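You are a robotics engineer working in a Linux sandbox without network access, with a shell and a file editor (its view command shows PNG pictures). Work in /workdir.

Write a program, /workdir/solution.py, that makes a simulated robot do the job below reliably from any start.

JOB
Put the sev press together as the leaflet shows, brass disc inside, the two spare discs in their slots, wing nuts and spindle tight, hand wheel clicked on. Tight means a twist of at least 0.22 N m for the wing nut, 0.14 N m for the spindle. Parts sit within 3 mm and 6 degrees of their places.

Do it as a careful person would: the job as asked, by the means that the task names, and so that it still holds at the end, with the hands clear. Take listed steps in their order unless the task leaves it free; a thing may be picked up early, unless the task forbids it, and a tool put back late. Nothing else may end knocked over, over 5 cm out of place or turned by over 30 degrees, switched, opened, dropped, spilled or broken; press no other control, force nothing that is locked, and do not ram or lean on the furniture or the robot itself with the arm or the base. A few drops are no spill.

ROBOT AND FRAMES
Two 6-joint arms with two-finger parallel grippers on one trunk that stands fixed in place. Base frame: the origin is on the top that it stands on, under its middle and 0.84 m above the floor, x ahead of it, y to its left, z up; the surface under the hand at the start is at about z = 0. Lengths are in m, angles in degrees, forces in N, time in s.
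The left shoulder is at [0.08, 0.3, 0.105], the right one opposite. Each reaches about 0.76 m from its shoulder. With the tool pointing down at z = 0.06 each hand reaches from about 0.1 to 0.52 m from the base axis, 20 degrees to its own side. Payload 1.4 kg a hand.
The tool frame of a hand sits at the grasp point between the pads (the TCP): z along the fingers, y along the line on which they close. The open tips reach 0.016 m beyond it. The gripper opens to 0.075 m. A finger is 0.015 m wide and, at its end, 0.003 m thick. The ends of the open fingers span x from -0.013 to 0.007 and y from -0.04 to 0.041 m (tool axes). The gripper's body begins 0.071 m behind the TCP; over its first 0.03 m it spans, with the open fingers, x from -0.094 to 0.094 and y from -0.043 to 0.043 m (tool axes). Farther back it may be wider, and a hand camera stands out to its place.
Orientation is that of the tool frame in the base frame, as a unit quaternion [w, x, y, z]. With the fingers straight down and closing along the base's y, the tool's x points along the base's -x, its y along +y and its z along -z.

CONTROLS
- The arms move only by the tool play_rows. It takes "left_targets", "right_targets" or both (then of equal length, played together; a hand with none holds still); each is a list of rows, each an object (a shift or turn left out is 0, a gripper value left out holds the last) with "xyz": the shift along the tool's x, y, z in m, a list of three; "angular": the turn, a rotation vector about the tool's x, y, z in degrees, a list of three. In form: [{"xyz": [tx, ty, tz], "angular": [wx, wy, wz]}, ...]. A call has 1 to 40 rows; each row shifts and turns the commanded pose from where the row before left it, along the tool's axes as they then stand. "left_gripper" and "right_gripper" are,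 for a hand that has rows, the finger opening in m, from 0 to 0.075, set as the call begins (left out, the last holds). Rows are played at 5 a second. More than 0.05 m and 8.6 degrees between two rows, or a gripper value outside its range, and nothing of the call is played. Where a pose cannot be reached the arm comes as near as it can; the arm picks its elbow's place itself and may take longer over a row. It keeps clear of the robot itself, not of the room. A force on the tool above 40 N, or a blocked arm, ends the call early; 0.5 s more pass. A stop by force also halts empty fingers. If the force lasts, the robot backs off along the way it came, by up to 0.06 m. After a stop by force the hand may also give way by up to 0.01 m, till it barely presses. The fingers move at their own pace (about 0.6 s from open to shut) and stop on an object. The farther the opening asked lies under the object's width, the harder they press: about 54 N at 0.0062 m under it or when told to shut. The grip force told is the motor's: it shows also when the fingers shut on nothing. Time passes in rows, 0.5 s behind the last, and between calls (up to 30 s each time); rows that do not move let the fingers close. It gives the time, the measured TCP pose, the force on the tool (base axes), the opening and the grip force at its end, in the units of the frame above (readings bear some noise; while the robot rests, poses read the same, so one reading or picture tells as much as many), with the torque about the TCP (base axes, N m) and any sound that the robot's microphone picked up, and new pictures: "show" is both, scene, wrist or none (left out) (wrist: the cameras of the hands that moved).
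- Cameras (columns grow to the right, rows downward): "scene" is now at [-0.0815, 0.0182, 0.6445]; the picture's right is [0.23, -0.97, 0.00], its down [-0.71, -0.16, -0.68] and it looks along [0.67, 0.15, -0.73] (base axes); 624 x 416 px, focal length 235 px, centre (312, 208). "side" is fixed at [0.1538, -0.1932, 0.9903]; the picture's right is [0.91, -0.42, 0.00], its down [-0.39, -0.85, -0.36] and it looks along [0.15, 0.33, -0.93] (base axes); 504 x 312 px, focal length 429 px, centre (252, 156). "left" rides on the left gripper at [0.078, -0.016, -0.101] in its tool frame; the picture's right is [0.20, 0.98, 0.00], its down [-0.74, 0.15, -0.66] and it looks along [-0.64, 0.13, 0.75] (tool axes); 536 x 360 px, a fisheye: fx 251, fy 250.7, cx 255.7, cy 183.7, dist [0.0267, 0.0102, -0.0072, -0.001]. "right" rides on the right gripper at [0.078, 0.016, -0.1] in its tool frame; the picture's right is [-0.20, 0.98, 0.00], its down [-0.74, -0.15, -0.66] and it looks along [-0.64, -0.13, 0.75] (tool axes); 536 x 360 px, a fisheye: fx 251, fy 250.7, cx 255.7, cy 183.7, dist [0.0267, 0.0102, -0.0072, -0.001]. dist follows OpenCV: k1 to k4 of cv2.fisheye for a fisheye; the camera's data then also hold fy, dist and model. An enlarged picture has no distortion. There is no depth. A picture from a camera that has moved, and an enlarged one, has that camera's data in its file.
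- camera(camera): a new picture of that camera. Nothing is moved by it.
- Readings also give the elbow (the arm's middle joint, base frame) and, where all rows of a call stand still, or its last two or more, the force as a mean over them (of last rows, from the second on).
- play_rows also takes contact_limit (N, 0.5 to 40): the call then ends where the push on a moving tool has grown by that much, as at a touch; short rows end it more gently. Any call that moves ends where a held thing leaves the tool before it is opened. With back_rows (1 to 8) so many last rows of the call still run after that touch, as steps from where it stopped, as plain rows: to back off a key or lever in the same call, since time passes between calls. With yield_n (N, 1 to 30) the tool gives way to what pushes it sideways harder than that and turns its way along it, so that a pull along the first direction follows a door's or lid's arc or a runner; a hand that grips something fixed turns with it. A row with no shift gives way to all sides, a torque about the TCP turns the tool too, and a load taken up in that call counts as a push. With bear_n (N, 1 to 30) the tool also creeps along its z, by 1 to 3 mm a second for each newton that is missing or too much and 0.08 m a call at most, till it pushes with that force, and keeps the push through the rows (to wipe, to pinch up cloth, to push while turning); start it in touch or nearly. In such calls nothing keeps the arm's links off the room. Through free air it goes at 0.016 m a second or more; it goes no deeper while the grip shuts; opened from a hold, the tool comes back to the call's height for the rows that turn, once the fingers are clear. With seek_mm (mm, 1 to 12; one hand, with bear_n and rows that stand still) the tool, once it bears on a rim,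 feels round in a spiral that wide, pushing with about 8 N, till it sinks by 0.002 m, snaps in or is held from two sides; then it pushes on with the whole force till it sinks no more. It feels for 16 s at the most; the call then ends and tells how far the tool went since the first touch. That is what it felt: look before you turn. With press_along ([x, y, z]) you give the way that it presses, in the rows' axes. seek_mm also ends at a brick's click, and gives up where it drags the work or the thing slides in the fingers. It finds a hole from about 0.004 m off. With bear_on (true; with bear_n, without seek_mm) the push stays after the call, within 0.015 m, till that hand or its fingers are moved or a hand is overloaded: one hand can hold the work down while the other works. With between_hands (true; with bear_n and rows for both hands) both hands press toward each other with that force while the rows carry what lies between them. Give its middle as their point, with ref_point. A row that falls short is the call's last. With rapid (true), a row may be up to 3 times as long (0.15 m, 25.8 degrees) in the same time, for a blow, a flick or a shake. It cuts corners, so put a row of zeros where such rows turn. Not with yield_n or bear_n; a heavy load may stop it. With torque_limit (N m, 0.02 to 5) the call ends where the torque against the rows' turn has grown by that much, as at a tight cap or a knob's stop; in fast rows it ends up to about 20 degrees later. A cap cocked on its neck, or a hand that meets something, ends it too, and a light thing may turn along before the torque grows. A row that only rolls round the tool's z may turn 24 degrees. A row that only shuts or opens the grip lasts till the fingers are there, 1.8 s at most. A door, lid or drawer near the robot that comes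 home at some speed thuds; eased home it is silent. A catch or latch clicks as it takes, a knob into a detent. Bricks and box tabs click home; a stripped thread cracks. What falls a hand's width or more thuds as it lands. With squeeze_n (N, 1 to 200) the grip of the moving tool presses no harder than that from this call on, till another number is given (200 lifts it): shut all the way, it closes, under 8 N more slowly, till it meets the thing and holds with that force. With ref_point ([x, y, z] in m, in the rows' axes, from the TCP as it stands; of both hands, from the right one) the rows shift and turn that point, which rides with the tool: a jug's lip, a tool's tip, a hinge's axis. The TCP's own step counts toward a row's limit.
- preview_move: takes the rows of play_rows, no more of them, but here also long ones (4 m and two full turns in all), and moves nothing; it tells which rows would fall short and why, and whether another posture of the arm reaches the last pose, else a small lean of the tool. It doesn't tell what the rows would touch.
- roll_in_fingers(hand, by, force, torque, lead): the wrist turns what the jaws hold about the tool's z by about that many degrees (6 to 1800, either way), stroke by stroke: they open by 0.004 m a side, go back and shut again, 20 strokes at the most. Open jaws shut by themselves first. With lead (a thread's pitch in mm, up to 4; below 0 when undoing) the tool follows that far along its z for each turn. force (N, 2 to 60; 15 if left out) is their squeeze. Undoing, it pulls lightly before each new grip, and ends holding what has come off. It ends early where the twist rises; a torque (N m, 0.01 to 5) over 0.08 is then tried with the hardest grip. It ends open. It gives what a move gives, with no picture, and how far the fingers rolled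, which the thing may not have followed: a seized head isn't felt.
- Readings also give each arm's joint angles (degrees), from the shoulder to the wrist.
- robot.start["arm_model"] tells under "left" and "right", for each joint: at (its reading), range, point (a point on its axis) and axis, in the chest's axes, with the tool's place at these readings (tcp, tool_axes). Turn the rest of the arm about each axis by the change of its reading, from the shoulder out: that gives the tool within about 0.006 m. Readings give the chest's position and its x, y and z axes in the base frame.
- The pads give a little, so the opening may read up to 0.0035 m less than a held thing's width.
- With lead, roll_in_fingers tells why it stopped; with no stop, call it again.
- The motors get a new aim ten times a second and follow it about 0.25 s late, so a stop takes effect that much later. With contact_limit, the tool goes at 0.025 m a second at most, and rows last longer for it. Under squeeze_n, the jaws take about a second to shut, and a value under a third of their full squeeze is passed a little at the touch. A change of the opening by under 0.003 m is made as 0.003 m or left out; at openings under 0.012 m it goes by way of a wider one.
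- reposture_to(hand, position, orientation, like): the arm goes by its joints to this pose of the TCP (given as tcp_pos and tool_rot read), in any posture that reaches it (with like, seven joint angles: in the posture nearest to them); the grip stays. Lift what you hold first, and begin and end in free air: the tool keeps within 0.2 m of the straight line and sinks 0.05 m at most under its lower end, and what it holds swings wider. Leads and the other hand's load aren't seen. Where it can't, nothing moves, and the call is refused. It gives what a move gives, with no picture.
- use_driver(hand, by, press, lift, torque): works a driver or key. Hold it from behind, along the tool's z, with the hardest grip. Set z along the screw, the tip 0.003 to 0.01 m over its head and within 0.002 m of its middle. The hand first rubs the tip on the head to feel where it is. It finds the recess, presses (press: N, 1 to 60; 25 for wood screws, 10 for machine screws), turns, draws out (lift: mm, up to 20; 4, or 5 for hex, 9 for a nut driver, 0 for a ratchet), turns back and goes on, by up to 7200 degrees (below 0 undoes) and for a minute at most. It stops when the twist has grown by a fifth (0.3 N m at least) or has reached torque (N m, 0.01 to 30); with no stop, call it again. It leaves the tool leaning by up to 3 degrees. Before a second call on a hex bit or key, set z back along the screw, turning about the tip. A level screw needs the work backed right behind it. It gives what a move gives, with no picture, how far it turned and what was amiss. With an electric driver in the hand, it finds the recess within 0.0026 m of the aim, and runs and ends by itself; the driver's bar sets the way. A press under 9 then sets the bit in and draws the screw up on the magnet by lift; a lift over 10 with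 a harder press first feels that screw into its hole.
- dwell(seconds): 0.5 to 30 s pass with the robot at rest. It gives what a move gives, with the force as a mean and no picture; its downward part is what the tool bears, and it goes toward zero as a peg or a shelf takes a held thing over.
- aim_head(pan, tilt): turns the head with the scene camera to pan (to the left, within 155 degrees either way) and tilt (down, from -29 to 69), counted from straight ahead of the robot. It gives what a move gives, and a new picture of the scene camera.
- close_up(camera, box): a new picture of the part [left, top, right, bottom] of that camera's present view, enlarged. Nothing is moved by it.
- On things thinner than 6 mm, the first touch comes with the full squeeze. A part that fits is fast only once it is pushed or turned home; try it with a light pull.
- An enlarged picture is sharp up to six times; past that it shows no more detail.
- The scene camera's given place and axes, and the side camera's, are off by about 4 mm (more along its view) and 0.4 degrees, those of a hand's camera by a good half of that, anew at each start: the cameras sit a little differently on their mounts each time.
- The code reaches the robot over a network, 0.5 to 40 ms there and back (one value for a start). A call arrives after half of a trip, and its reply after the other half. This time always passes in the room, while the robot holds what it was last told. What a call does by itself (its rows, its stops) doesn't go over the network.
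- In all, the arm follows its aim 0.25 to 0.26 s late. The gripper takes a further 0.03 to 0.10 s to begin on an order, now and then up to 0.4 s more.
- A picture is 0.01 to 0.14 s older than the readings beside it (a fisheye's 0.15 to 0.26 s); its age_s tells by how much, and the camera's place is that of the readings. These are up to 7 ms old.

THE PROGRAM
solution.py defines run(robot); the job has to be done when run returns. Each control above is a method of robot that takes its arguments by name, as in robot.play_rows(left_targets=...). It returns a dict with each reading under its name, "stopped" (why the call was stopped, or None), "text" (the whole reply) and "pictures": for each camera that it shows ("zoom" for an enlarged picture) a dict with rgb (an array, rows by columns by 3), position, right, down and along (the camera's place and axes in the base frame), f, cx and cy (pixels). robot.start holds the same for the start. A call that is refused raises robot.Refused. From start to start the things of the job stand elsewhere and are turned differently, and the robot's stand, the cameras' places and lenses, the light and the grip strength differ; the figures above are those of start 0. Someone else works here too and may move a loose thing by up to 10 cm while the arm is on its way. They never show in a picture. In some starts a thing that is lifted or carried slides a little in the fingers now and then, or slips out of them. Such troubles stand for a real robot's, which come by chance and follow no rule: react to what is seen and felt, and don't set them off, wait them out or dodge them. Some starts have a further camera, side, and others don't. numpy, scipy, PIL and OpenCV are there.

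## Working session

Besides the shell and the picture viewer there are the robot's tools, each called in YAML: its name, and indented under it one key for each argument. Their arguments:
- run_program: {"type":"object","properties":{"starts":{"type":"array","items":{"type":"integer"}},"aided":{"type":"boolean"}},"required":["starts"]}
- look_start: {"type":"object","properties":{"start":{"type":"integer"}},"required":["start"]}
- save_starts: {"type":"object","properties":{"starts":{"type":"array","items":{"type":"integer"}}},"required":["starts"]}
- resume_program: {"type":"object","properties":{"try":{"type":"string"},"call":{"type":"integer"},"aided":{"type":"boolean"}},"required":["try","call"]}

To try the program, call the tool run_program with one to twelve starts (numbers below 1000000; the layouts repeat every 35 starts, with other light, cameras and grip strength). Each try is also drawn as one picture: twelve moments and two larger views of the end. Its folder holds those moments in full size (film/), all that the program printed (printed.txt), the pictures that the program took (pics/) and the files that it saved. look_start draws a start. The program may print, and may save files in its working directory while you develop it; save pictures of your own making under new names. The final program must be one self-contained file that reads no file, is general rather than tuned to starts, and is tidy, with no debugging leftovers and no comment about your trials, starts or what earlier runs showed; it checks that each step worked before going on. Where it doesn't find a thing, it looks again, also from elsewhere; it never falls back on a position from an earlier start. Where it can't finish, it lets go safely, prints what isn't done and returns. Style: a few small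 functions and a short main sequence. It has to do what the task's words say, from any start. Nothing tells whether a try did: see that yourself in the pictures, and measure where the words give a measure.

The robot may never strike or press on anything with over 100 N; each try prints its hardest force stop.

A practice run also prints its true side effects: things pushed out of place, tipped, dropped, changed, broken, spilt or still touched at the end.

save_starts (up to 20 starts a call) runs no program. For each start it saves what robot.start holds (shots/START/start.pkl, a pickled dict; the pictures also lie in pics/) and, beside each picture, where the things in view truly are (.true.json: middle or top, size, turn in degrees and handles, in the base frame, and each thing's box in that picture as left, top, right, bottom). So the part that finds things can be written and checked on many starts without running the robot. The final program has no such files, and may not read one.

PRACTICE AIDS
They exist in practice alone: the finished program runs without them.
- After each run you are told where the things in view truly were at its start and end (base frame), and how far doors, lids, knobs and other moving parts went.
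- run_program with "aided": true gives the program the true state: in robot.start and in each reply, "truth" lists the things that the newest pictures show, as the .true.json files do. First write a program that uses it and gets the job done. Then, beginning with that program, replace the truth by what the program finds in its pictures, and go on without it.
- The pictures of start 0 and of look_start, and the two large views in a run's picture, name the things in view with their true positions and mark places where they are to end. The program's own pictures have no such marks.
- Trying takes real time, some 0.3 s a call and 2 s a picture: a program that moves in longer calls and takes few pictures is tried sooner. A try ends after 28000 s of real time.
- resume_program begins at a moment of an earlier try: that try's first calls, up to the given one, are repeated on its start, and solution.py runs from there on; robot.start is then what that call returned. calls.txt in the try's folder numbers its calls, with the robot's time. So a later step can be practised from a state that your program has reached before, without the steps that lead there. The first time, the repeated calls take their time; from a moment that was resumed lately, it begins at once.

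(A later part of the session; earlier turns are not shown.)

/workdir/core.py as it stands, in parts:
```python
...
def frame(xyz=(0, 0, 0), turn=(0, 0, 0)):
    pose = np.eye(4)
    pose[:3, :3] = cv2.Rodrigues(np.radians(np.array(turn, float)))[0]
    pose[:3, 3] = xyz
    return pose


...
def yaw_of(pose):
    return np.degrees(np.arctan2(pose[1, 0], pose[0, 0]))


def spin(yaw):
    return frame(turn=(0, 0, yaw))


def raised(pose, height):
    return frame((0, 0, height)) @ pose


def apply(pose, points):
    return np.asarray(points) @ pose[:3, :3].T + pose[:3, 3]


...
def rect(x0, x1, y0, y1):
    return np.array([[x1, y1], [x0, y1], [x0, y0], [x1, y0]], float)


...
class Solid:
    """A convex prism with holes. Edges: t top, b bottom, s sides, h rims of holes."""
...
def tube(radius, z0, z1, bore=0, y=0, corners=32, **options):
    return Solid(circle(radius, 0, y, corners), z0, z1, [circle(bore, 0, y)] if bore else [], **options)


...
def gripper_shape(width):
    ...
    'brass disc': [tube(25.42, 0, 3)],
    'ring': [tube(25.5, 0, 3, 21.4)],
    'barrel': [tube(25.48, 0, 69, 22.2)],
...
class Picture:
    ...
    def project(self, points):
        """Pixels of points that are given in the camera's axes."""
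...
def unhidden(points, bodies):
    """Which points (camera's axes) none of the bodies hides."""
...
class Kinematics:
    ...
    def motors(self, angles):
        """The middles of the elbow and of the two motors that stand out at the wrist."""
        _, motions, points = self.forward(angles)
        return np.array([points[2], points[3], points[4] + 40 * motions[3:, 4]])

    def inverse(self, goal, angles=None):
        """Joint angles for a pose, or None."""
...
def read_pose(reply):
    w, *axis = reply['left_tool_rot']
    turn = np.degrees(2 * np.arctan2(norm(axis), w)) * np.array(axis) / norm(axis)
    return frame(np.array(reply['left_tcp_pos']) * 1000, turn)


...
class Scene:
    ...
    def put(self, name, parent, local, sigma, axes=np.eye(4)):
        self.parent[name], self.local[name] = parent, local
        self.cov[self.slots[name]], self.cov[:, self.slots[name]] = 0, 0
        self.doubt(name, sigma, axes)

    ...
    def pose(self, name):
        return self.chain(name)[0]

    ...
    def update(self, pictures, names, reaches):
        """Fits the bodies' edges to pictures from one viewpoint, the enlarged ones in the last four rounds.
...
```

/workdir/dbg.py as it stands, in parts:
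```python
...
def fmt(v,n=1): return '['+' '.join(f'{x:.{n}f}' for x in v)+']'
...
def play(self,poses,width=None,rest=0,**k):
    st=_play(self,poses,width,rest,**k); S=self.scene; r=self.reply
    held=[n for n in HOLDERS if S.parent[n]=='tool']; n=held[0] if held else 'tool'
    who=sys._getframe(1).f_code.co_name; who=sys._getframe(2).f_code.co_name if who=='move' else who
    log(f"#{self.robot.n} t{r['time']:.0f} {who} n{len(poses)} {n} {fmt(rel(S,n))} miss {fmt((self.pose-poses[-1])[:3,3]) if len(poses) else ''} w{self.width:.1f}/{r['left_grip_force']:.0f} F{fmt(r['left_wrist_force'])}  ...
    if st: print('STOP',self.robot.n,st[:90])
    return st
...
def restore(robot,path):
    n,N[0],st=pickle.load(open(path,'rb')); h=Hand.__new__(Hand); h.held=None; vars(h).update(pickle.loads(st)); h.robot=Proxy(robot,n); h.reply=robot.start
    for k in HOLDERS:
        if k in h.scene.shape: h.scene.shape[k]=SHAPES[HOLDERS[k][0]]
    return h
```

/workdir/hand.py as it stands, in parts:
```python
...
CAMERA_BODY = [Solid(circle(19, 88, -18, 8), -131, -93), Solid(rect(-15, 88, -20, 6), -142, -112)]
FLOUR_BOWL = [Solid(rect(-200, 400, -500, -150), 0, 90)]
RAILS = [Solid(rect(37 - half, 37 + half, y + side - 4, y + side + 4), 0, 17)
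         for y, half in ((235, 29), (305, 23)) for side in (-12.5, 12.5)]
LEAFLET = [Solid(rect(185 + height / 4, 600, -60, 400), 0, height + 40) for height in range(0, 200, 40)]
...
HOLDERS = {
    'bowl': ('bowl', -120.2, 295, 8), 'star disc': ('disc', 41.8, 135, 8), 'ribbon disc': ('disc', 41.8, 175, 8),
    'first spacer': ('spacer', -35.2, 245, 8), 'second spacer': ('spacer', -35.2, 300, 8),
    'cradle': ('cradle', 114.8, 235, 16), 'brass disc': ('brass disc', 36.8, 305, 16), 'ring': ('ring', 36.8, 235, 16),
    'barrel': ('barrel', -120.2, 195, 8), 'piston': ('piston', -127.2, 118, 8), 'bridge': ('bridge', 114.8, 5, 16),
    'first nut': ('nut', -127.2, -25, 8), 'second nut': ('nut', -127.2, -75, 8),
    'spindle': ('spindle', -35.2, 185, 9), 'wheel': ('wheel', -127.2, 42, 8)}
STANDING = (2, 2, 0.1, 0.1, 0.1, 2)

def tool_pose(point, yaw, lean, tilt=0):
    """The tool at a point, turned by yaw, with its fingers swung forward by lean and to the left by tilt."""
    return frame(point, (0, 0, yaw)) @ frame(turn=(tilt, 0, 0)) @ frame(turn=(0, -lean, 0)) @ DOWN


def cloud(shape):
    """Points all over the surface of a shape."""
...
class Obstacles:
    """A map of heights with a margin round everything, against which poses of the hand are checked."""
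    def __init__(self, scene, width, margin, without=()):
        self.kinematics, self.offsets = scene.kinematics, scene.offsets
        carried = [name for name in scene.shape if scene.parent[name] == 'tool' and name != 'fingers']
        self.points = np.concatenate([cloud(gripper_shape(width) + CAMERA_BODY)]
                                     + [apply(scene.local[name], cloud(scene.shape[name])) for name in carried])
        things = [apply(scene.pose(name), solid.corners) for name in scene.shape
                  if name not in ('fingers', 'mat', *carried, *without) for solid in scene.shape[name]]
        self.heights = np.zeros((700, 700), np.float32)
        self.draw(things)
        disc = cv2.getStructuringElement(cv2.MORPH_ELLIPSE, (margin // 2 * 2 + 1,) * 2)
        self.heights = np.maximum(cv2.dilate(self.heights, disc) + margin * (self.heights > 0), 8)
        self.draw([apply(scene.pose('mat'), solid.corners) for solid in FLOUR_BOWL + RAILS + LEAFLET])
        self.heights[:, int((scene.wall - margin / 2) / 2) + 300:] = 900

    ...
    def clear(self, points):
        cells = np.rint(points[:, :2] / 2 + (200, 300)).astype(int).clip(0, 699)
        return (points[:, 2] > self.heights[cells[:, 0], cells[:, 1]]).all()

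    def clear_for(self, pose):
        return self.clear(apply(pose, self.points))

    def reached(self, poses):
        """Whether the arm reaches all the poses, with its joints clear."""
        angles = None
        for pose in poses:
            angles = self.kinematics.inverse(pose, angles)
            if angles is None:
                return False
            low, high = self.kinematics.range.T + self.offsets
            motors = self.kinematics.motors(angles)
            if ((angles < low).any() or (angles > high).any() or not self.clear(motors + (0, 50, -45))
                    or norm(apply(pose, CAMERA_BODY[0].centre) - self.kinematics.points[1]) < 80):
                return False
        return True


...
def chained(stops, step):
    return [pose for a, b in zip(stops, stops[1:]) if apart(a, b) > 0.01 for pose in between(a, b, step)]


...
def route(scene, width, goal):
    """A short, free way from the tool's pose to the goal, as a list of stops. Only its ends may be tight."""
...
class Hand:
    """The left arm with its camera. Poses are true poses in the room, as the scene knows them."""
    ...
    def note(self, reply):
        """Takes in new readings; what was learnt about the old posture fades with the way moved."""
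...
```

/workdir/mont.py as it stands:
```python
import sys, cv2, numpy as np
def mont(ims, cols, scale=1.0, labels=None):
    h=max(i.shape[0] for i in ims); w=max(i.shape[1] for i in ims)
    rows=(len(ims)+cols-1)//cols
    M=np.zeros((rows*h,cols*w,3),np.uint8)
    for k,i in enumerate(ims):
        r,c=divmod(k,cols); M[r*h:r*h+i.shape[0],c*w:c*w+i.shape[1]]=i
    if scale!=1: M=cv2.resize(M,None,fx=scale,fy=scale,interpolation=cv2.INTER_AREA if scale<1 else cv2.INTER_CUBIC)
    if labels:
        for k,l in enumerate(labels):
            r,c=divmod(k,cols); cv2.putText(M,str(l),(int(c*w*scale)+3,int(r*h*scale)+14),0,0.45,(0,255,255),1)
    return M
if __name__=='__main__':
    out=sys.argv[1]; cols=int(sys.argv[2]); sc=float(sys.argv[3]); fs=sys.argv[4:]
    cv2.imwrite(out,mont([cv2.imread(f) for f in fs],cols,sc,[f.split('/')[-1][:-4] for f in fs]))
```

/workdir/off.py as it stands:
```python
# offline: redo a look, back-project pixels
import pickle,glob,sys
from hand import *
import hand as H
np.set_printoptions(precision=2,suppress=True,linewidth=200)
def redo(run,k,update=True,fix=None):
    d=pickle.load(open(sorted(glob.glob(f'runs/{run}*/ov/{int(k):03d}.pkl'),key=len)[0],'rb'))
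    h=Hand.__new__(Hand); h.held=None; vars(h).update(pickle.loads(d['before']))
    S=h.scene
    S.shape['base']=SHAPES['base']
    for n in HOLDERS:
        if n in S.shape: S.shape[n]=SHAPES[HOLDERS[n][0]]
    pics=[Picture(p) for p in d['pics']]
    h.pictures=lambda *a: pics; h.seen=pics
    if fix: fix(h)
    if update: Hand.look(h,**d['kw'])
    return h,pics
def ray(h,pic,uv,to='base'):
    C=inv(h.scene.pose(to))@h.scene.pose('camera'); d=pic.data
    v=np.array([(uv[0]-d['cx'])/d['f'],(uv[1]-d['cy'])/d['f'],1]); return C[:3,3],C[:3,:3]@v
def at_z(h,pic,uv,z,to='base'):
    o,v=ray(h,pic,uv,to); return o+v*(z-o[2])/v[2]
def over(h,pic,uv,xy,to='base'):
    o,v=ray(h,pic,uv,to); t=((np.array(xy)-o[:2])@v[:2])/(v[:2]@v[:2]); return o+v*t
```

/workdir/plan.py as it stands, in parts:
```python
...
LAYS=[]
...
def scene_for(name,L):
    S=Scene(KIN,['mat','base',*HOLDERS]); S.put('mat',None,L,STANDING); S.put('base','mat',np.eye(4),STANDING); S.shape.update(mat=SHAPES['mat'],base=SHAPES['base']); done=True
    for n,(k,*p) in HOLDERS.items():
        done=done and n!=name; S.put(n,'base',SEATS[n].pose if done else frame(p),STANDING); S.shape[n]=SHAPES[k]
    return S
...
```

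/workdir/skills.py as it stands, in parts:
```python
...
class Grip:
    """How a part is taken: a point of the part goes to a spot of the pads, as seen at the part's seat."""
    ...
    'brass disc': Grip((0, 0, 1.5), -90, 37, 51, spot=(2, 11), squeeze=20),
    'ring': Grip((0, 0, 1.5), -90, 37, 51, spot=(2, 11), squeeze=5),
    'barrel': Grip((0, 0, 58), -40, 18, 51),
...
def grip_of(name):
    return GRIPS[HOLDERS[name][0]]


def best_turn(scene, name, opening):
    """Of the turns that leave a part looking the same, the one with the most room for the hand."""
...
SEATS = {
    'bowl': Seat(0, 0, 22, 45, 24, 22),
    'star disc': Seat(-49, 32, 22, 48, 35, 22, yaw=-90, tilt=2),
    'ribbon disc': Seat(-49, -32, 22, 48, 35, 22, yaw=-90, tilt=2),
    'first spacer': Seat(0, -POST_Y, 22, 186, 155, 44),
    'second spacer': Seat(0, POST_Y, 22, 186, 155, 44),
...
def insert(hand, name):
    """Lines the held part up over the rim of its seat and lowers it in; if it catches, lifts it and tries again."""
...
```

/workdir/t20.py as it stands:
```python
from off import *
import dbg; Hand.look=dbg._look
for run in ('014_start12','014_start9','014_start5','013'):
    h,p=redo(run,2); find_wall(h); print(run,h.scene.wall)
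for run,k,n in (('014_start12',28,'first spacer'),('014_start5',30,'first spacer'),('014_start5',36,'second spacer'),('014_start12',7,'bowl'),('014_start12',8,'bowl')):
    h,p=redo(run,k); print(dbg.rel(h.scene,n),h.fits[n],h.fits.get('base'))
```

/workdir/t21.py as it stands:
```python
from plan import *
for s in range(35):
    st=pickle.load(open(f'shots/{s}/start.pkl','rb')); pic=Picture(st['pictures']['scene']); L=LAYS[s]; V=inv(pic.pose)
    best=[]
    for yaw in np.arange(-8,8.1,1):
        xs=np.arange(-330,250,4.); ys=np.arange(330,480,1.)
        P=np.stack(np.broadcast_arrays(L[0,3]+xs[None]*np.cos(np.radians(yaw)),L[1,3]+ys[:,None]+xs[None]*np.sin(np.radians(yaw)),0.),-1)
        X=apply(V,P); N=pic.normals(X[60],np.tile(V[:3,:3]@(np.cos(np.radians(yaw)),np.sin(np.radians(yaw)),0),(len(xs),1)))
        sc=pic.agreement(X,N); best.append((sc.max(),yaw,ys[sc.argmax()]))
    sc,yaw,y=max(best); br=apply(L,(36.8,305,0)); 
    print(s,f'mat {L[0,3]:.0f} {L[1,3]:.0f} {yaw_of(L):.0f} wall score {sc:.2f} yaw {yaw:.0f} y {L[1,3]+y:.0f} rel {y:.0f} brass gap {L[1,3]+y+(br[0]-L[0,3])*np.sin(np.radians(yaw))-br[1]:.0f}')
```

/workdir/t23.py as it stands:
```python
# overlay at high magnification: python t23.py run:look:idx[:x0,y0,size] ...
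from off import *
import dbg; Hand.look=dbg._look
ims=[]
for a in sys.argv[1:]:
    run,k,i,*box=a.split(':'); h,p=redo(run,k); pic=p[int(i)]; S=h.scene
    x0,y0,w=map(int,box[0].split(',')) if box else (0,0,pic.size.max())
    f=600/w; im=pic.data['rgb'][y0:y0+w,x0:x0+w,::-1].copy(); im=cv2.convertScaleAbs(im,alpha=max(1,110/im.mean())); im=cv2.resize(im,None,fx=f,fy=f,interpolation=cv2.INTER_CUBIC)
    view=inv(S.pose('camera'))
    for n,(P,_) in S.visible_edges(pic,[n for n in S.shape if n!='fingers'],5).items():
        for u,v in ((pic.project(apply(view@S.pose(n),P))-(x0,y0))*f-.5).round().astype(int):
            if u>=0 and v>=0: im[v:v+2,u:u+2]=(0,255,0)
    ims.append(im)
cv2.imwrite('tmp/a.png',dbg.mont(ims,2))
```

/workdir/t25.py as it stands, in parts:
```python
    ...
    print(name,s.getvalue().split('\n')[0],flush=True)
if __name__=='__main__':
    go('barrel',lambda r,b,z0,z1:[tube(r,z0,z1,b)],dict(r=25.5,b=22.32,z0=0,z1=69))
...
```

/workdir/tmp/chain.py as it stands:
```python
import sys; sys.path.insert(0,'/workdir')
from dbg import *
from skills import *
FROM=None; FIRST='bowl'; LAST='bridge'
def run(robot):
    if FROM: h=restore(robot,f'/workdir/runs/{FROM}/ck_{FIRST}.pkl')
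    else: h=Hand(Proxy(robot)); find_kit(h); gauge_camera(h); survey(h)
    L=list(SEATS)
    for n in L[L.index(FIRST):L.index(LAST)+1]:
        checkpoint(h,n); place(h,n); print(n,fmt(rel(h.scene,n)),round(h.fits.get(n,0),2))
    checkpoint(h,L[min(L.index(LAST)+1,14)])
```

View /workdir/tmp/a.png

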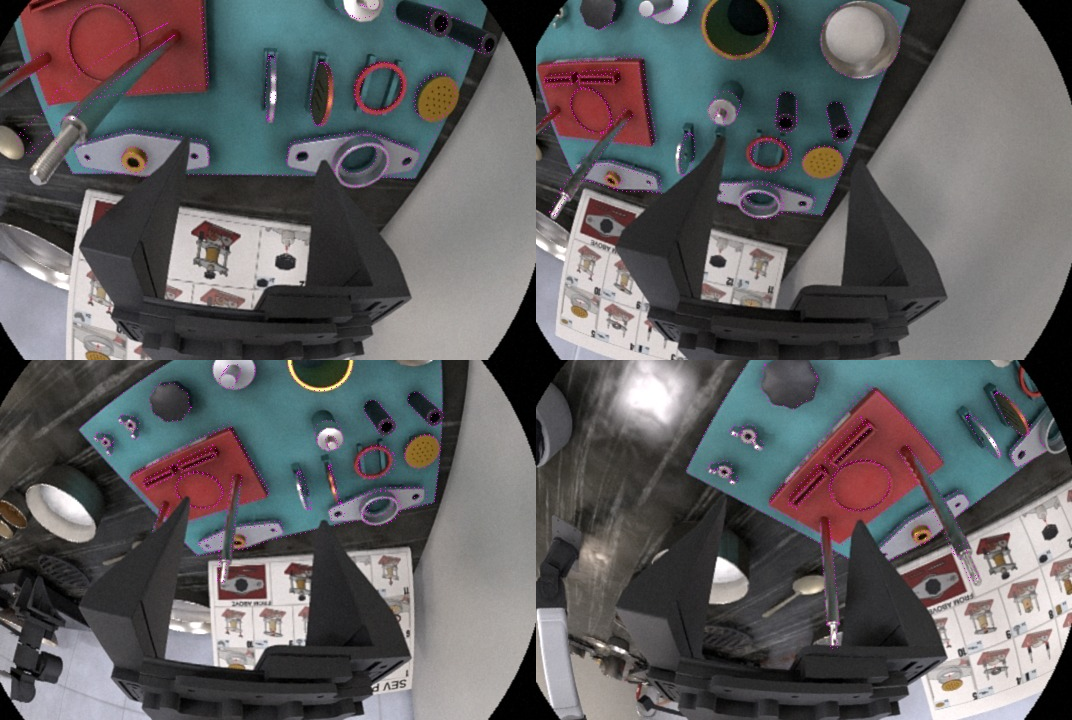

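```bash
cd /workdir; python - <<'E'
import json,numpy as np
from core import *
R={}
for s in range(35):
    T=json.load(open(f'shots/{s}/pics/000_side.true.json' if 0 else f'shots/{s}/pics/000_scene.true.json'))['things']
    P={}
    for t in T:
        if t['name']=='press base': b=t
    B=frame((b['centre'][0]*1000,b['centre'][1]*1000,0),(0,0,b['yaw']+90))
    for t in T:
        p=apply(inv(B),np.array(t['centre'])*1000)-(7.6,0,0)
        R.setdefault((t['name'],int(round(p[1]/25)) if t['name'] in('black spacer','wing nut') else 0),[]).append([*p,(t['yaw']-b['yaw']+180)%360-180])
for k,v in R.items(): print(k,len(v),np.mean(v,0).round(1),np.std(v,0).round(1),)
print(t)
E
python t23.py 015_start12:11:1 015_start12:12:1 015_start12:13:1 015_start12:14:1
```

```text
('press base', 0) 35 [-7.6  0.  92.   0. ] [0. 0. 0. 0.]
('catch bowl', 0) 35 [-119.5  294.9   21.     0. ] [1.5 0.7 0.  0. ]
('black spacer', 12) 35 [-34.5 300.   33.    0. ] [1.6 0.4 0.  0. ]
('black spacer', 10) 35 [-34.5 245.   33.    0. ] [1.3 0.5 0.  0. ]
('disc cradle', 0) 35 [115.4 234.8  26.    0. ] [1.2 0.8 0.  0. ]
('brass sev disc', 0) 35 [ 37.5 305.   18.    0. ] [1.5 0.6 0.  0. ]
('steel star disc', 0) 35 [ 42.4 135.   33.  -90. ] [0.8 0.6 0.  0.2]
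('copper ribbon disc', 0) 35 [ 42.4 175.   33.  -90.1] [1.  0.6 0.  0.2]
('red sealing ring', 0) 35 [ 37.4 235.   18.    0. ] [1.2 0.6 0.  0. ]
('brass barrel', 0) 35 [-119.5  195.    43.     0. ] [1.1 0.7 0.  0. ]
('piston', 0) 35 [-126.5  118.1   35.     0. ] [0.7 0.7 0.  0. ]
('top bridge', 0) 35 [115.5   5.   25.    0. ] [0.3 0.7 0.  0. ]
('wing nut', -1) 35 [-126.5  -25.    18.    90. ] [0.4 0.7 0.  0. ]
('wing nut', -3) 35 [-126.6  -75.    18.    90. ] [0.6 0.8 0.  0. ]
('spindle', 0) 35 [-34.5 185.   39.    0. ] [0.9 0.4 0.  0. ]
('black hand wheel', 0) 35 [-126.6   42.    20.     0. ] [0.4 0.7 0.  0. ]
{'name': 'black hand wheel', 'centre': [0.247, 0.218, 0.02], 'size': [0.045, 0.045, 0.023], 'yaw': -92.0, 'tilt': 0, 'foot_top_z': [0.008, 0.031], 'box': [293, 185, 310, 201]}
```

View /workdir/tmp/a.png

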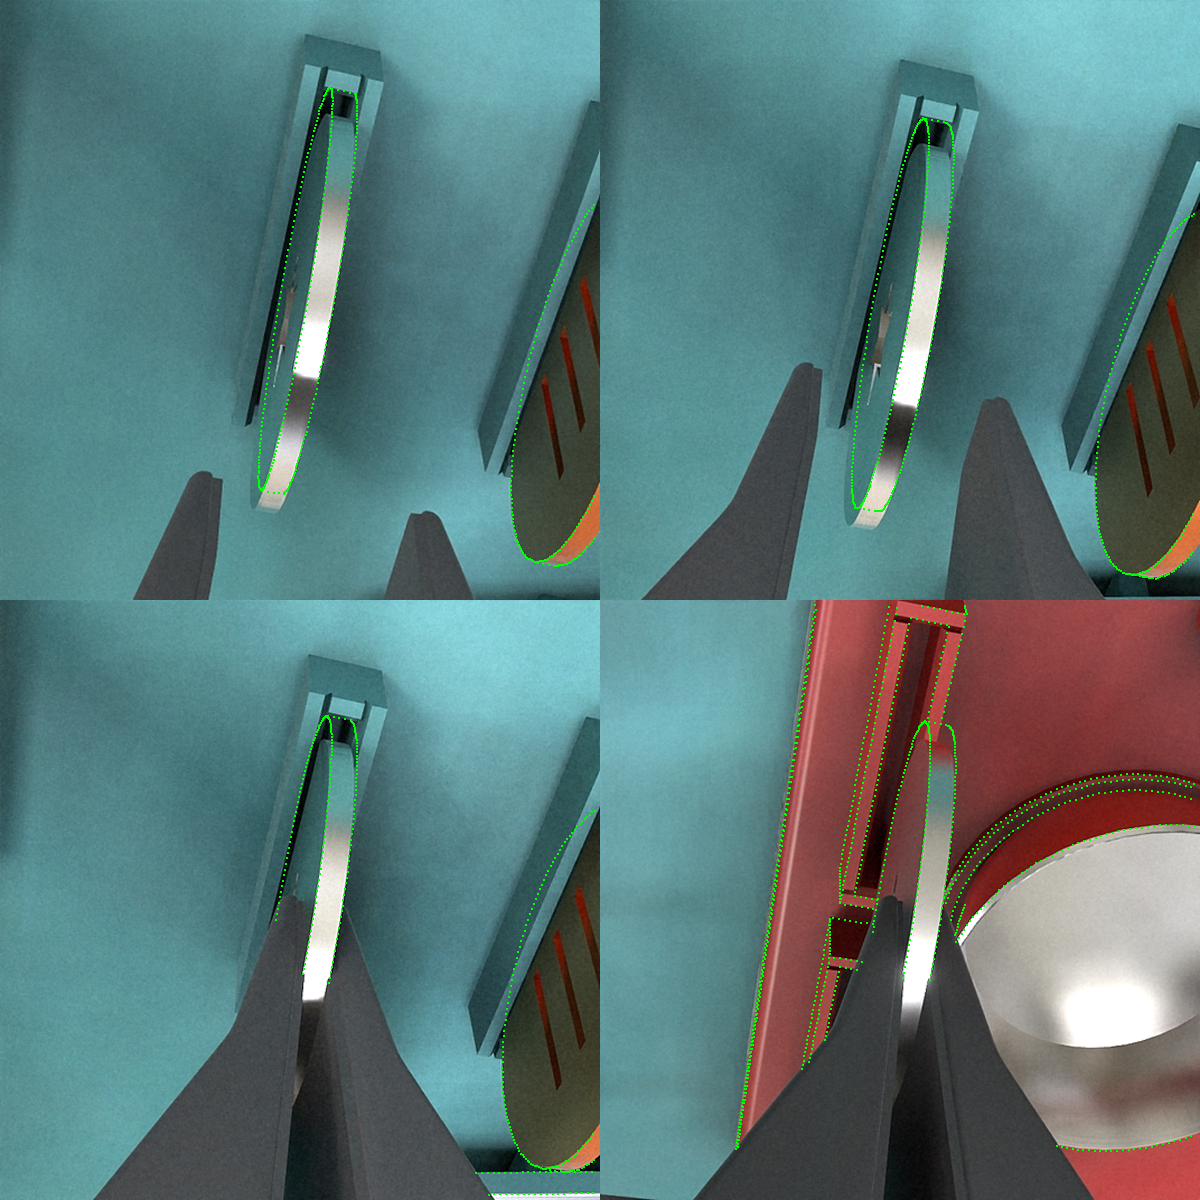

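```bash
cd /workdir; python - <<'E'
import json
for t in json.load(open('shots/0/pics/000_scene.true.json'))['things']: print(t['name'],t['size'],t['foot_top_z'],end='; ')
from off import *
h,p=redo('017_start9',54); S=h.scene; print('\nwall',S.wall)
T=S.pose('base')@frame((-126.2,148,148.5),(38.5,147.9,-9)); q=S.kinematics.inverse(T); print(q, S.kinematics.motors(q), apply(T,CAMERA_BODY[0].centre))
E
ls runs/017_start9/film; tail -3 runs/017_start9/calls.txt | cut -c1-600
```

```text
press base [0.17, 0.115, 0.169] [0.008, 0.177]; catch bowl [0.072, 0.07, 0.027] [0.008, 0.035]; black spacer [0.02, 0.019, 0.05] [0.008, 0.058]; black spacer [0.02, 0.019, 0.05] [0.008, 0.058]; disc cradle [0.152, 0.06, 0.019] [0.016, 0.035]; brass sev disc [0.051, 0.051, 0.003] [0.016, 0.019]; steel star disc [0.051, 0.051, 0.003] [0.006, 0.061]; copper ribbon disc [0.051, 0.051, 0.003] [0.006, 0.061]; red sealing ring [0.051, 0.051, 0.004] [0.016, 0.02]; brass barrel [0.051, 0.051, 0.069] [0.008, 0.077]; piston [0.042, 0.042, 0.054] [0.008, 0.062]; top bridge [0.152, 0.052, 0.018] [0.016, 0.034]; wing nut [0.035, 0.015, 0.021] [0.008, 0.029]; wing nut [0.035, 0.015, 0.021] [0.008, 0.029]; spindle [0.028, 0.028, 0.061] [0.009, 0.07]; black hand wheel [0.045, 0.045, 0.023] [0.008, 0.031]; 
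wall 446.65989633353064
[ 33.31 -35.17 124.61  63.4   94.02   6.79] [[-50.43 372.71 320.85]
 [153.77 238.54 383.24]
 [241.15 181.14 353.7 ]] [ 91.56 244.09 208.21]
00_0s.png
01_17s.png
02_38s.png
03_61s.png
04_78s.png
05_96s.png
06_117s.png
07_141s.png
08_167s.png
09_197s.png
10_244s.png
11_276s.png
307 272.2 s camera
308 272.2 s close_up
309 275.7 s play_rows
```

View /workdir/runs/017_start9/film/11_276s.png

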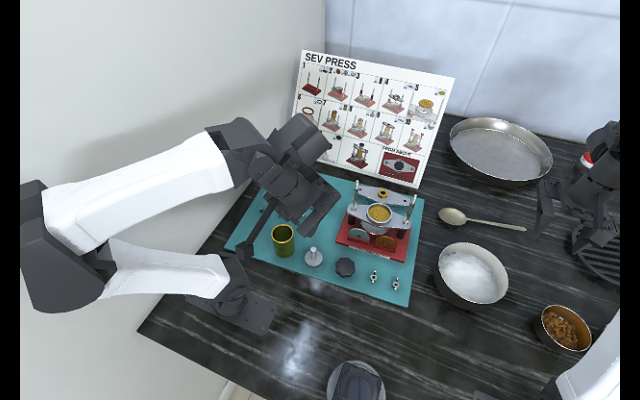

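```bash
cd /workdir; python - <<'E'
import pickle
from skills import *
np.set_printoptions(precision=0,suppress=True,linewidth=200)
n,_,st=pickle.load(open('runs/017_start9/ck_barrel.pkl','rb')); h=Hand.__new__(Hand); vars(h).update(pickle.loads(st)); S=h.scene
name='barrel'; g=grip_of(name); t=best_turn(S,name,67); goal=raised(S.pose(name)@spin(t)@g.tool,45)
q=None
for p in chained([h.pose,*route(S,67,goal)],30):
    q=S.kinematics.inverse(p,q); print((inv(S.pose('base'))@p)[:3,3],q,S.kinematics.motors(q)[0],apply(p,CAMERA_BODY[0].centre))
E
grep -n "elbow\|wall" t20.py t21.py | head; grep "blocked" runs/*/trace.txt runs/*/printed.txt | cut -c1-200
```

```text
[-15. -13. 145.] [ 45.  28.  64.  84.  88. -39.] [161. 198. 338.] [309. 144. 250.]
[-33.  -8. 156.] [ 46.  23.  69.  83.  88. -36.] [144. 211. 348.] [286. 150. 258.]
[-51.  -4. 167.] [ 48.  18.  73.  82.  88. -32.] [128. 225. 356.] [263. 155. 266.]
[-60.  15. 164.] [ 47.  11.  83.  76.  88. -27.] [107. 250. 364.] [239. 172. 259.]
[-69.  35. 162.] [ 45.   4.  92.  72.  89. -21.] [ 86. 274. 368.] [215. 187. 251.]
[-79.  54. 159.] [ 44.  -3.  99.  68.  89. -16.] [ 64. 296. 369.] [192. 201. 243.]
[-88.  73. 157.] [ 42. -10. 106.  66.  90. -11.] [ 42. 316. 365.] [170. 213. 235.]
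[-97.  92. 154.] [ 40. -16. 112.  64.  91.  -7.] [ 19. 335. 359.] [148. 223. 228.]
[-106.  111.  152.] [ 38. -23. 117.  62.  92.  -2.] [ -5. 351. 348.] [128. 232. 220.]
[-116.  130.  150.] [ 36. -29. 122.  62.  93.   2.] [-29. 364. 335.] [109. 240. 212.]
[-125.  149.  147.] [ 33. -36. 126.  62.  94.   6.] [-54. 374. 318.] [ 92. 246. 205.]
[-134.  169.  145.] [ 29. -43. 129.  63.  94.   9.] [-79. 377. 299.] [ 76. 252. 198.]
[-131.  175.  138.] [ 26. -40. 129.  64.  95.  12.] [-74. 367. 308.] [ 80. 245. 199.]
[-128.  181.  132.] [ 24. -37. 128.  65.  96.  15.] [-67. 356. 316.] [ 85. 238. 199.]
[-125.  188.  125.] [ 21. -34. 128.  66.  96.  18.] [-59. 346. 324.] [ 92. 232. 200.]
[-123.  194.  118.] [ 19. -31. 128.  67.  97.  21.] [-49. 337. 332.] [101. 226. 199.]
t20.py:4:    h,p=redo(run,2); find_wall(h); print(run,h.scene.wall)
t21.py:11:    print(s,f'mat {L[0,3]:.0f} {L[1,3]:.0f} {yaw_of(L):.0f} wall score {sc:.2f} yaw {yaw:.0f} y {L[1,3]+y:.0f} rel {y:.0f} brass gap {L[1,3]+y+(br[0]-L[0,3])*np.sin(np.radians(yaw))-br[1]:.0f}')
runs/014_start12/trace.txt:#149 t132 travel n17 tool [-45.0 290.7 117.1 -12.1 140.2 4.3] miss [-4.4 -7.8 13.8] w35.3/0 F[-0.6 0.2 0.2] Tz0.03 stopped in row 18 (left hand): the arm was blocked; the co
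runs/017_start9/trace.txt:#309 t276 travel n16 tool [-126.2 148.0 148.5 38.5 147.9 -9.0] miss [-0.6 -46.4 29.9] w67.0/0 F[-0.2 0.5 -0.7] Tz-0.01 stopped in row 13 (left hand): the arm was blocked; the
runs/005_start9/printed.txt:move left [0.2  0.45 0.3 ] [ 53.9  -98.2  -28.   -13.71   0.84 -33.57] stopped in row 8 (left hand): the arm was blocked; the commanded pose is now the measured one []
runs/006_start5/printed.txt:move left [0.25 0.   0.33] [ 28.5   78.   -17.3   17.72  25.46  33.42] stopped in row 8 (left hand): the arm was blocked (forearm on something outside); the commanded pose 
runs/014_start12/printed.txt:STOP 149 stopped in row 18 (left hand): the arm was blocked; the commanded pose is now the measured one
runs/014_start12/printed.txt:core.Trouble: stopped in row 18 (left hand): the arm was blocked; the commanded pose is now the measured one
runs/017_start9/printed.txt:STOP 309 stopped in row 13 (left hand): the arm was blocked; the commanded pose is now the measured
runs/017_start9/printed.txt:core.Trouble: stopped in row 13 (left hand): the arm was blocked; the commanded pose is now the measured one
```

```bash
cd /workdir; cat > solution.py <<'E'
import sys; sys.path.insert(0,'/workdir')
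from dbg import *
from skills import *
def run(robot):
    h=restore(robot,'/workdir/runs/017_start9/ck_barrel.pkl'); S=h.scene; h.note(robot.start)
    name='barrel'; g=grip_of(name); t=best_turn(S,name,67); goal=raised(S.pose(name)@spin(t)@g.tool,45)
    P=chained([h.pose,*route(S,67,goal)],30)
    h.play(P[:9],width=67)
    for p in chained(P[8:],10)[:8]:
        st=h.play([p],touching=True); print(fmt((h.pose-p)[:3,3]),h.reply['left_joint angles'],h.reply['left_elbow'],h.reply['left_wrist_force'],st)
        if st: break
    r=robot.aim_head(pan=80,tilt=40); cv2.imwrite('a.png',r['pictures']['scene']['rgb'][...,::-1])
E
```

```text
(no output)
```

resume_program:
  try: "017_start9"
  call: 308

```text
start 9: the program ran to its end; ended at 282 s after 10 calls; force stops 1, the hardest at 40 N; side effects: none; picture: runs/018_start9/film.png
truly, at the start (base frame, m): press base middle [0.345, 0.062, 0.092], turned -87.0 degrees; catch bowl middle [0.216, 0.35, 0.021], turned -87.0 degrees; black spacer middle [0.3, 0.36, 0.033], turned -87.0 degrees; black spacer middle [0.303, 0.305, 0.033], turned -87.0 degrees; disc cradle middle [0.454, 0.304, 0.026], turned -87.0 degrees; brass sev disc middle [0.372, 0.369, 0.018], turned -87.0 degrees; steel star disc middle [0.387, 0.2, 0.033], turned -177.0 degrees; copper ribbon disc middle [0.384, 0.24, 0.033], turned -177.0 degrees; red sealing ring middle [0.376, 0.3, 0.018], turned -87.0 degrees; brass barrel middle [0.221, 0.25, 0.043], turned -87.0 degrees; piston middle [0.219, 0.173, 0.035], turned -87.0 degrees; top bridge middle [0.467, 0.074, 0.025], turned -87.0 degrees; wing nut middle [0.227, 0.03, 0.018], turned 3.0 degrees; wing nut middle [0.23, -0.02, 0.018], turned 3.0 degrees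; spindle middle [0.307, 0.245, 0.039], turned -87.0 degrees; black hand wheel middle [0.223, 0.097, 0.02], turned -87.0 degrees
truly, at the end (base frame, m): press base middle [0.345, 0.062, 0.092], turned -87.0 degrees; catch bowl middle [0.352, 0.067, 0.037], turned 130.0 degrees; black spacer middle [0.35, 0.124, 0.047], turned -115.0 degrees; black spacer middle [0.356, 0.0, 0.047], turned -115.0 degrees; disc cradle middle [0.353, 0.062, 0.081], turned -86.0 degrees; brass sev disc middle [0.353, 0.063, 0.079], turned 102.0 degrees; steel star disc middle [0.302, 0.091, 0.048], turned 93.0 degrees; copper ribbon disc middle [0.306, 0.027, 0.048], turned 93.0 degrees; red sealing ring middle [0.373, 0.3, 0.018], turned -83.0 degrees; brass barrel middle [0.221, 0.25, 0.043], turned -87.0 degrees; piston middle [0.219, 0.173, 0.035], turned -87.0 degrees; top bridge middle [0.467, 0.074, 0.025], turned -87.0 degrees; wing nut middle [0.227, 0.03, 0.018], turned 3.0 degrees; wing nut middle [0.23, -0.02, 0.018], turned 3.0 degrees; spindle middle [0.307, 0.245, 0.039], turned -87.0 degrees; black hand wheel middle [0.223, 0.097, 0.02], turned -87.0 degrees
[1.0 0.4 -0.7] [36.6, -25.1, 0.0, 118.7, 61.7, 90.1, -2.7] [-0.0139, 0.3551, 0.3441] [1.1, -1.9, 0.8] None
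[0.4 1.1 -0.5] [35.9, -27.4, 0.0, 120.2, 61.7, 90.6, -1.4] [-0.0219, 0.3591, 0.3388] [-0.8, -0.2, 0.4] None
[0.7 1.2 -0.7] [34.6, -29.6, 0.0, 121.7, 61.5, 90.5, -0.3] [-0.0311, 0.363, 0.3351] [-0.1, -0.4, 0.5] None
[0.4 0.6 0.1] [33.7, -31.8, 0.0, 123.0, 61.7, 90.6, 1.0] [-0.039, 0.3658, 0.3291] [0.4, -0.7, 1.4] None
[0.6 0.9 0.1] [32.8, -34.0, 0.0, 124.3, 61.8, 91.1, 2.4] [-0.047, 0.3691, 0.3241] [0.9, -0.7, 0.8] None
[1.0 0.1 -0.3] [31.8, -35.8, 0.0, 125.4, 62.0, 91.3, 3.7] [-0.054, 0.3712, 0.3189] [0.6, -1.2, 0.2] None
[1.5 0.7 -4.1] [30.4, -37.0, 0.0, 126.8, 62.2, 91.4, 4.5] [-0.06, 0.3699, 0.3159] [0.3, -1.5, -0.6] None
[2.9 -0.0 -5.6] [29.3, -38.2, 0.0, 127.7, 62.5, 91.8, 5.5] [-0.0649, 0.37, 0.3127] [4.0, -1.7, 1.4] None
```

View /workdir/runs/018_start9/a.png

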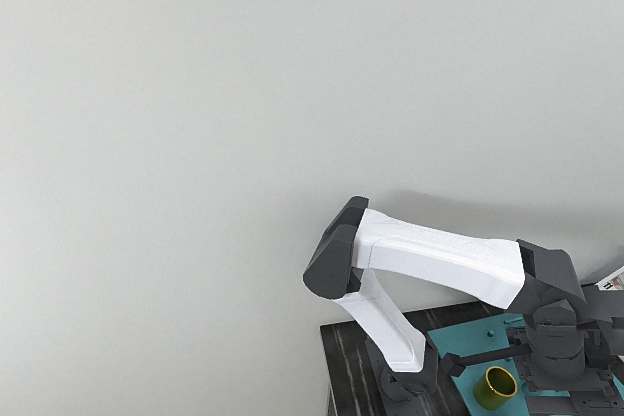

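```bash
cd /workdir; cp tmp/chain.py solution.py; cat t21.py; python t21.py 2>/dev/null | head -40; grep -n "blocked" -B2 runs/006_start5/printed.txt | cut -c1-250
```

```text
from plan import *
for s in range(35):
    st=pickle.load(open(f'shots/{s}/start.pkl','rb')); pic=Picture(st['pictures']['scene']); L=LAYS[s]; V=inv(pic.pose)
    best=[]
    for yaw in np.arange(-8,8.1,1):
        xs=np.arange(-330,250,4.); ys=np.arange(330,480,1.)
        P=np.stack(np.broadcast_arrays(L[0,3]+xs[None]*np.cos(np.radians(yaw)),L[1,3]+ys[:,None]+xs[None]*np.sin(np.radians(yaw)),0.),-1)
        X=apply(V,P); N=pic.normals(X[60],np.tile(V[:3,:3]@(np.cos(np.radians(yaw)),np.sin(np.radians(yaw)),0),(len(xs),1)))
        sc=pic.agreement(X,N); best.append((sc.max(),yaw,ys[sc.argmax()]))
    sc,yaw,y=max(best); br=apply(L,(36.8,305,0)); 
    print(s,f'mat {L[0,3]:.0f} {L[1,3]:.0f} {yaw_of(L):.0f} wall score {sc:.2f} yaw {yaw:.0f} y {L[1,3]+y:.0f} rel {y:.0f} brass gap {L[1,3]+y+(br[0]-L[0,3])*np.sin(np.radians(yaw))-br[1]:.0f}')
0 mat 377 83 0 wall score 0.53 yaw -1 y 445 rel 362 brass gap 56
1 mat 375 169 -1 wall score 0.41 yaw 3 y 560 rel 391 brass gap 89
2 mat 362 173 6 wall score 0.40 yaw -5 y 536 rel 363 brass gap 55
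3 mat 358 63 1 wall score 0.53 yaw 1 y 454 rel 391 brass gap 86
4 mat 376 78 6 wall score 0.56 yaw 0 y 462 rel 384 brass gap 77
5 mat 359 72 7 wall score 0.56 yaw 0 y 446 rel 374 brass gap 67
6 mat 370 165 0 wall score 0.49 yaw 2 y 551 rel 386 brass gap 82
7 mat 368 121 5 wall score 0.50 yaw -1 y 515 rel 394 brass gap 87
8 mat 354 85 -3 wall score 0.56 yaw 0 y 438 rel 353 brass gap 50
9 mat 353 62 3 wall score 0.56 yaw -1 y 441 rel 379 brass gap 72
10 mat 345 176 -6 wall score 0.51 yaw 1 y 559 rel 383 brass gap 85
11 mat 362 124 2 wall score 0.48 yaw -5 y 481 rel 357 brass gap 49
12 mat 373 190 0 wall score 0.41 yaw 3 y 568 rel 378 brass gap 75
13 mat 345 175 0 wall score 0.50 yaw 1 y 553 rel 378 brass gap 74
14 mat 366 175 3 wall score 0.41 yaw 4 y 557 rel 382 brass gap 77
15 mat 356 189 -1 wall score 0.49 yaw 5 y 577 rel 388 brass gap 87
16 mat 359 187 1 wall score 0.50 yaw 0 y 551 rel 364 brass gap 58
17 mat 368 132 3 wall score 0.54 yaw 0 y 499 rel 367 brass gap 60
18 mat 352 135 2 wall score 0.48 yaw -3 y 488 rel 353 brass gap 46
19 mat 349 60 1 wall score 0.55 yaw -1 y 443 rel 383 brass gap 77
20 mat 377 171 2 wall score 0.48 yaw 2 y 550 rel 379 brass gap 74
21 mat 364 110 -2 wall score 0.54 yaw 0 y 494 rel 384 brass gap 80
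22 mat 374 158 2 wall score 0.45 yaw 4 y 563 rel 405 brass gap 101
23 mat 350 168 -2 wall score 0.44 yaw 4 y 558 rel 390 brass gap 90
24 mat 366 170 -1 wall score 0.52 yaw 1 y 549 rel 379 brass gap 75
25 mat 363 127 -3 wall score 0.49 yaw -3 y 494 rel 367 brass gap 62
26 mat 376 79 5 wall score 0.50 yaw 1 y 463 rel 384 brass gap 77
27 mat 374 81 0 wall score 0.52 yaw 0 y 444 rel 363 brass gap 58
28 mat 362 168 6 wall score 0.44 yaw 2 y 557 rel 389 brass gap 82
29 mat 375 187 1 wall score 0.49 yaw -1 y 544 rel 357 brass gap 51
30 mat 366 177 5 wall score 0.50 yaw 2 y 564 rel 387 brass gap 80
31 mat 370 168 -2 wall score 0.47 yaw 5 y 572 rel 404 brass gap 105
32 mat 346 162 -3 wall score 0.51 yaw 0 y 561 rel 399 brass gap 96
33 mat 358 68 6 wall score 0.53 yaw -1 y 442 rel 374 brass gap 67
34 mat 373 172 -2 wall score 0.47 yaw 1 y 554 rel 382 brass gap 79
1:move left [0.25 0.   0.33] [ 28.5   78.   -17.3   17.72  25.46  33.42] stopped in row 8 (left hand): the arm was blocked (forearm on something outside); the commanded pose is now the measured one []
```

```bash
cd /workdir
python - <<'E'
s=open('hand.py').read()
import re
for a,b in (('-120.2','-120'),('41.8','42'),('-35.2','-35'),('114.8','115'),('36.8','37'),('-127.2','-127')): s=s.replace(a,b)
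s=s.replace("STANDING = (2, 2, 0.1, 0.1, 0.1, 2)","STANDING = np.array([0.5, 0.5, 0.1, 0.1, 0.1, 0.3])")
s=s.replace("not self.clear(motors + (0, 50, -45))","not self.clear(motors + MOTOR_ROOM)")
s=s.replace("FLOUR_BOWL = ","MOTOR_ROOM = np.array([(0, 84, -45), (0, 50, -45), (0, 50, -45)])\nFLOUR_BOWL = ")
s=s.replace("cloud(gripper_shape(width) + CAMERA_BODY)]","cloud(gripper_shape(width) + gripper_shape(max(width - 15, 0)) + CAMERA_BODY)]")
open('hand.py','w').write(s)
s=open('core.py').read()
s=s.replace("tube(25.5, 0, 3, 21.4)","tube(25.5, 0.7, 3.9, 21.4)")
open('core.py','w').write(s)
s=open('skills.py').read()
s=s.replace("Grip((0, 0, 1.5), -90, 37, 51, spot=(2, 11), squeeze=5)","Grip((0, 0, 2), -90, 37, 51, spot=(2, 11), squeeze=5)")
open('skills.py','w').write(s)
E
cat > t26.py <<'E'
from plan import *
import time
WALL=[445,560,536,454,462,446,551,515,438,441,559,481,568,553,557,577,551,499,488,443,550,494,563,558,549,494,463,444,557,544,564,572,561,442,554]
def sc(name,i):
    S=scene_for(name,LAYS[i]); S.wall=min(WALL[i],LAYS[i][1,3]+385); S.put('camera','tool',np.eye(4),(1,)*6); return S
if __name__=='__main__':
  import sys
  for name in sys.argv[1:] or SEATS:
    out=[]
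    for i in (0,2,3,8,9,10,11,12,13,15,18,19,29,33):
        S=sc(name,i); g=grip_of(name); w=min(g.width+16,75)
        try:
            t=best_turn(S,name,w); T=S.pose(name)@spin(t)@g.tool
            m=max([m for m in (14,9,5,2,0) if Obstacles(S,w,m,[name]).clear_for(T)]); out.append(f'{yaw_of(spin(t)@g.axes):.0f}/{m}')
        except Trouble: out.append('NO')
    print(name,*out,flush=True)
E
time python t26.py
```

```text
bowl 35/14 35/14 35/14 35/14 35/14 35/14 35/14 35/14 35/14 35/14 35/14 35/14 35/14 35/14
star disc 0/14 0/14 0/14 0/14 0/14 0/14 0/14 0/14 0/14 0/14 0/14 0/14 0/14 0/14
ribbon disc 0/14 0/14 0/14 0/14 0/14 0/14 0/14 0/14 0/14 0/14 0/14 0/14 0/14 0/14
first spacer -0/14 -10/14 -0/14 -0/14 -0/14 10/14 -0/14 -0/14 -0/14 -0/14 -0/14 -0/14 -0/14 -0/14
second spacer 20/14 20/14 -0/14 80/14 -0/14 20/14 70/14 20/14 20/14 20/14 70/14 -0/14 70/14 20/14
cradle -45/14 -45/14 -45/14 -45/14 -45/14 -45/14 -45/14 -45/14 -45/14 -45/14 -45/14 -45/14 -45/14 -45/14
brass disc 80/14 80/14 80/14 90/14 80/14 80/14 80/14 80/14 80/14 80/14 90/14 80/14 80/14 80/14
ring -40/14 -30/9 40/14 -30/14 -30/14 40/14 -30/14 -30/14 -40/14 -30/14 40/14 -30/9 40/14 -40/14
barrel -0/14 -20/14 -0/14 10/14 -0/14 10/14 20/14 -0/14 -10/14 -0/14 -30/14 -0/14 -0/14 -0/14
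piston 10/14 10/14 20/14 50/14 30/14 40/14 -0/14 30/14 30/14 30/14 10/14 30/14 20/14 30/14
bridge -62/14 -62/14 -62/14 -62/14 -62/14 -62/14 -62/14 -62/14 -62/14 -62/14 -62/14 -62/14 -62/14 -62/14
first nut 0/14 0/14 0/14 0/14 0/14 0/14 0/14 0/14 0/14 0/14 0/14 0/14 0/14 0/14
second nut 0/14 0/14 0/14 0/14 0/14 0/14 0/14 0/14 0/14 0/14 0/14 0/14 0/14 0/14
spindle -15/14 -15/14 -15/14 15/14 -15/14 15/14 -15/14 -15/14 -15/14 15/14 -15/14 -15/14 -15/14 -15/14
wheel 10/14 10/14 10/14 55/14 10/14 10/14 10/14 10/14 10/14 10/14 10/14 10/14 10/14 10/14
real	0m29.048s
user	0m24.970s
sys	0m4.271s
```

```bash
cd /workdir; python - <<'E'
s=open('hand.py').read()
s=s.replace("""Solid(rect(37 - half, 37 + half, y + side - 4, y + side + 4), 0, 17)
         for y, half in ((235, 29), (305, 23)) for side in (-12.5, 12.5)]""","""Solid(rect(37 - half, 37 + half, y + side - 5, y + side + 5), 0, 17)
         for y, half in ((235, 29), (305, 23)) for side in (-14, 14)]""")
open('hand.py','w').write(s)
E
python t26.py ring "brass disc"; cat > t27.py <<'E'
from t26 import *
st=pickle.load(open('shots/0/start.pkl','rb')); pic=Picture(st['pictures']['left']); M=inv(read_pose(st))@pic.pose
SC=[sc('bowl',i) for i in (0,2,8,9,10,12,15,19)]
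OB=[Obstacles(S,40,20) for S in SC]
names=list(HOLDERS); P=np.array([[*HOLDERS[n][1:3],25] for n in names]); out=[]
for x in (-130,-100,-70,-40):
  for y in (60,100,140,180):
    for z in (180,220,260):
      for yaw in (-60,-40,-20,0):
        for lean in (0,10,20):
            T=tool_pose((x,y,z),yaw,lean); X=apply(inv(T@M),P)
            px=pic.project(X); m=np.minimum(px,pic.size-px).min(1)
            if m.min()<-15: continue
            if all(o.clear_for(S.pose('mat')@T) and o.reached([S.pose('mat')@T]) for S,o in zip(SC,OB)):
                hid=[[names[k] for k in np.flatnonzero(~unhidden(X,[(gripper_shape(w),inv(M))]))] for w in (0,75)]
                out.append((m.min().round(),names[m.argmin()],(x,y,z),yaw,lean,hid))
for o in sorted(out,reverse=True)[:14]: print(o)
E
python t27.py
```

```text
ring 30/9 -30/9 -30/9 -30/14 30/9 30/9 30/9 -30/14 30/9 30/9 -30/9 30/9 -20/2 -30/9
brass disc 80/14 80/14 80/14 90/14 90/14 80/14 80/14 80/14 80/14 80/14 90/14 80/14 80/14 80/14
(np.float64(60.0), 'barrel', (-130, 140, 180), -20, 10, [[], ['cradle']])
(np.float64(59.0), 'bowl', (-130, 180, 180), -20, 10, [['star disc'], []])
(np.float64(56.0), 'piston', (-130, 100, 180), -20, 10, [['bridge'], ['ribbon disc']])
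(np.float64(53.0), 'piston', (-130, 60, 180), -20, 10, [['bridge'], ['star disc']])
(np.float64(42.0), 'second nut', (-130, 60, 180), 0, 10, [[], ['cradle']])
(np.float64(41.0), 'second nut', (-130, 100, 180), 0, 10, [['star disc'], ['ring', 'bridge']])
(np.float64(41.0), 'first nut', (-130, 180, 180), 0, 10, [['cradle'], ['brass disc']])
(np.float64(41.0), 'first nut', (-130, 140, 180), 0, 10, [['ribbon disc', 'cradle'], ['brass disc', 'bridge']])
(np.float64(39.0), 'barrel', (-130, 180, 180), -20, 20, [[], ['cradle']])
(np.float64(32.0), 'barrel', (-100, 140, 180), -20, 10, [[], ['cradle']])
(np.float64(31.0), 'piston', (-130, 60, 180), -20, 20, [['bridge'], []])
(np.float64(31.0), 'bowl', (-100, 180, 180), -20, 10, [[], ['bridge']])
(np.float64(28.0), 'piston', (-100, 100, 180), -20, 10, [[], []])
(np.float64(25.0), 'piston', (-100, 60, 180), -20, 10, [['bridge'], []])
```

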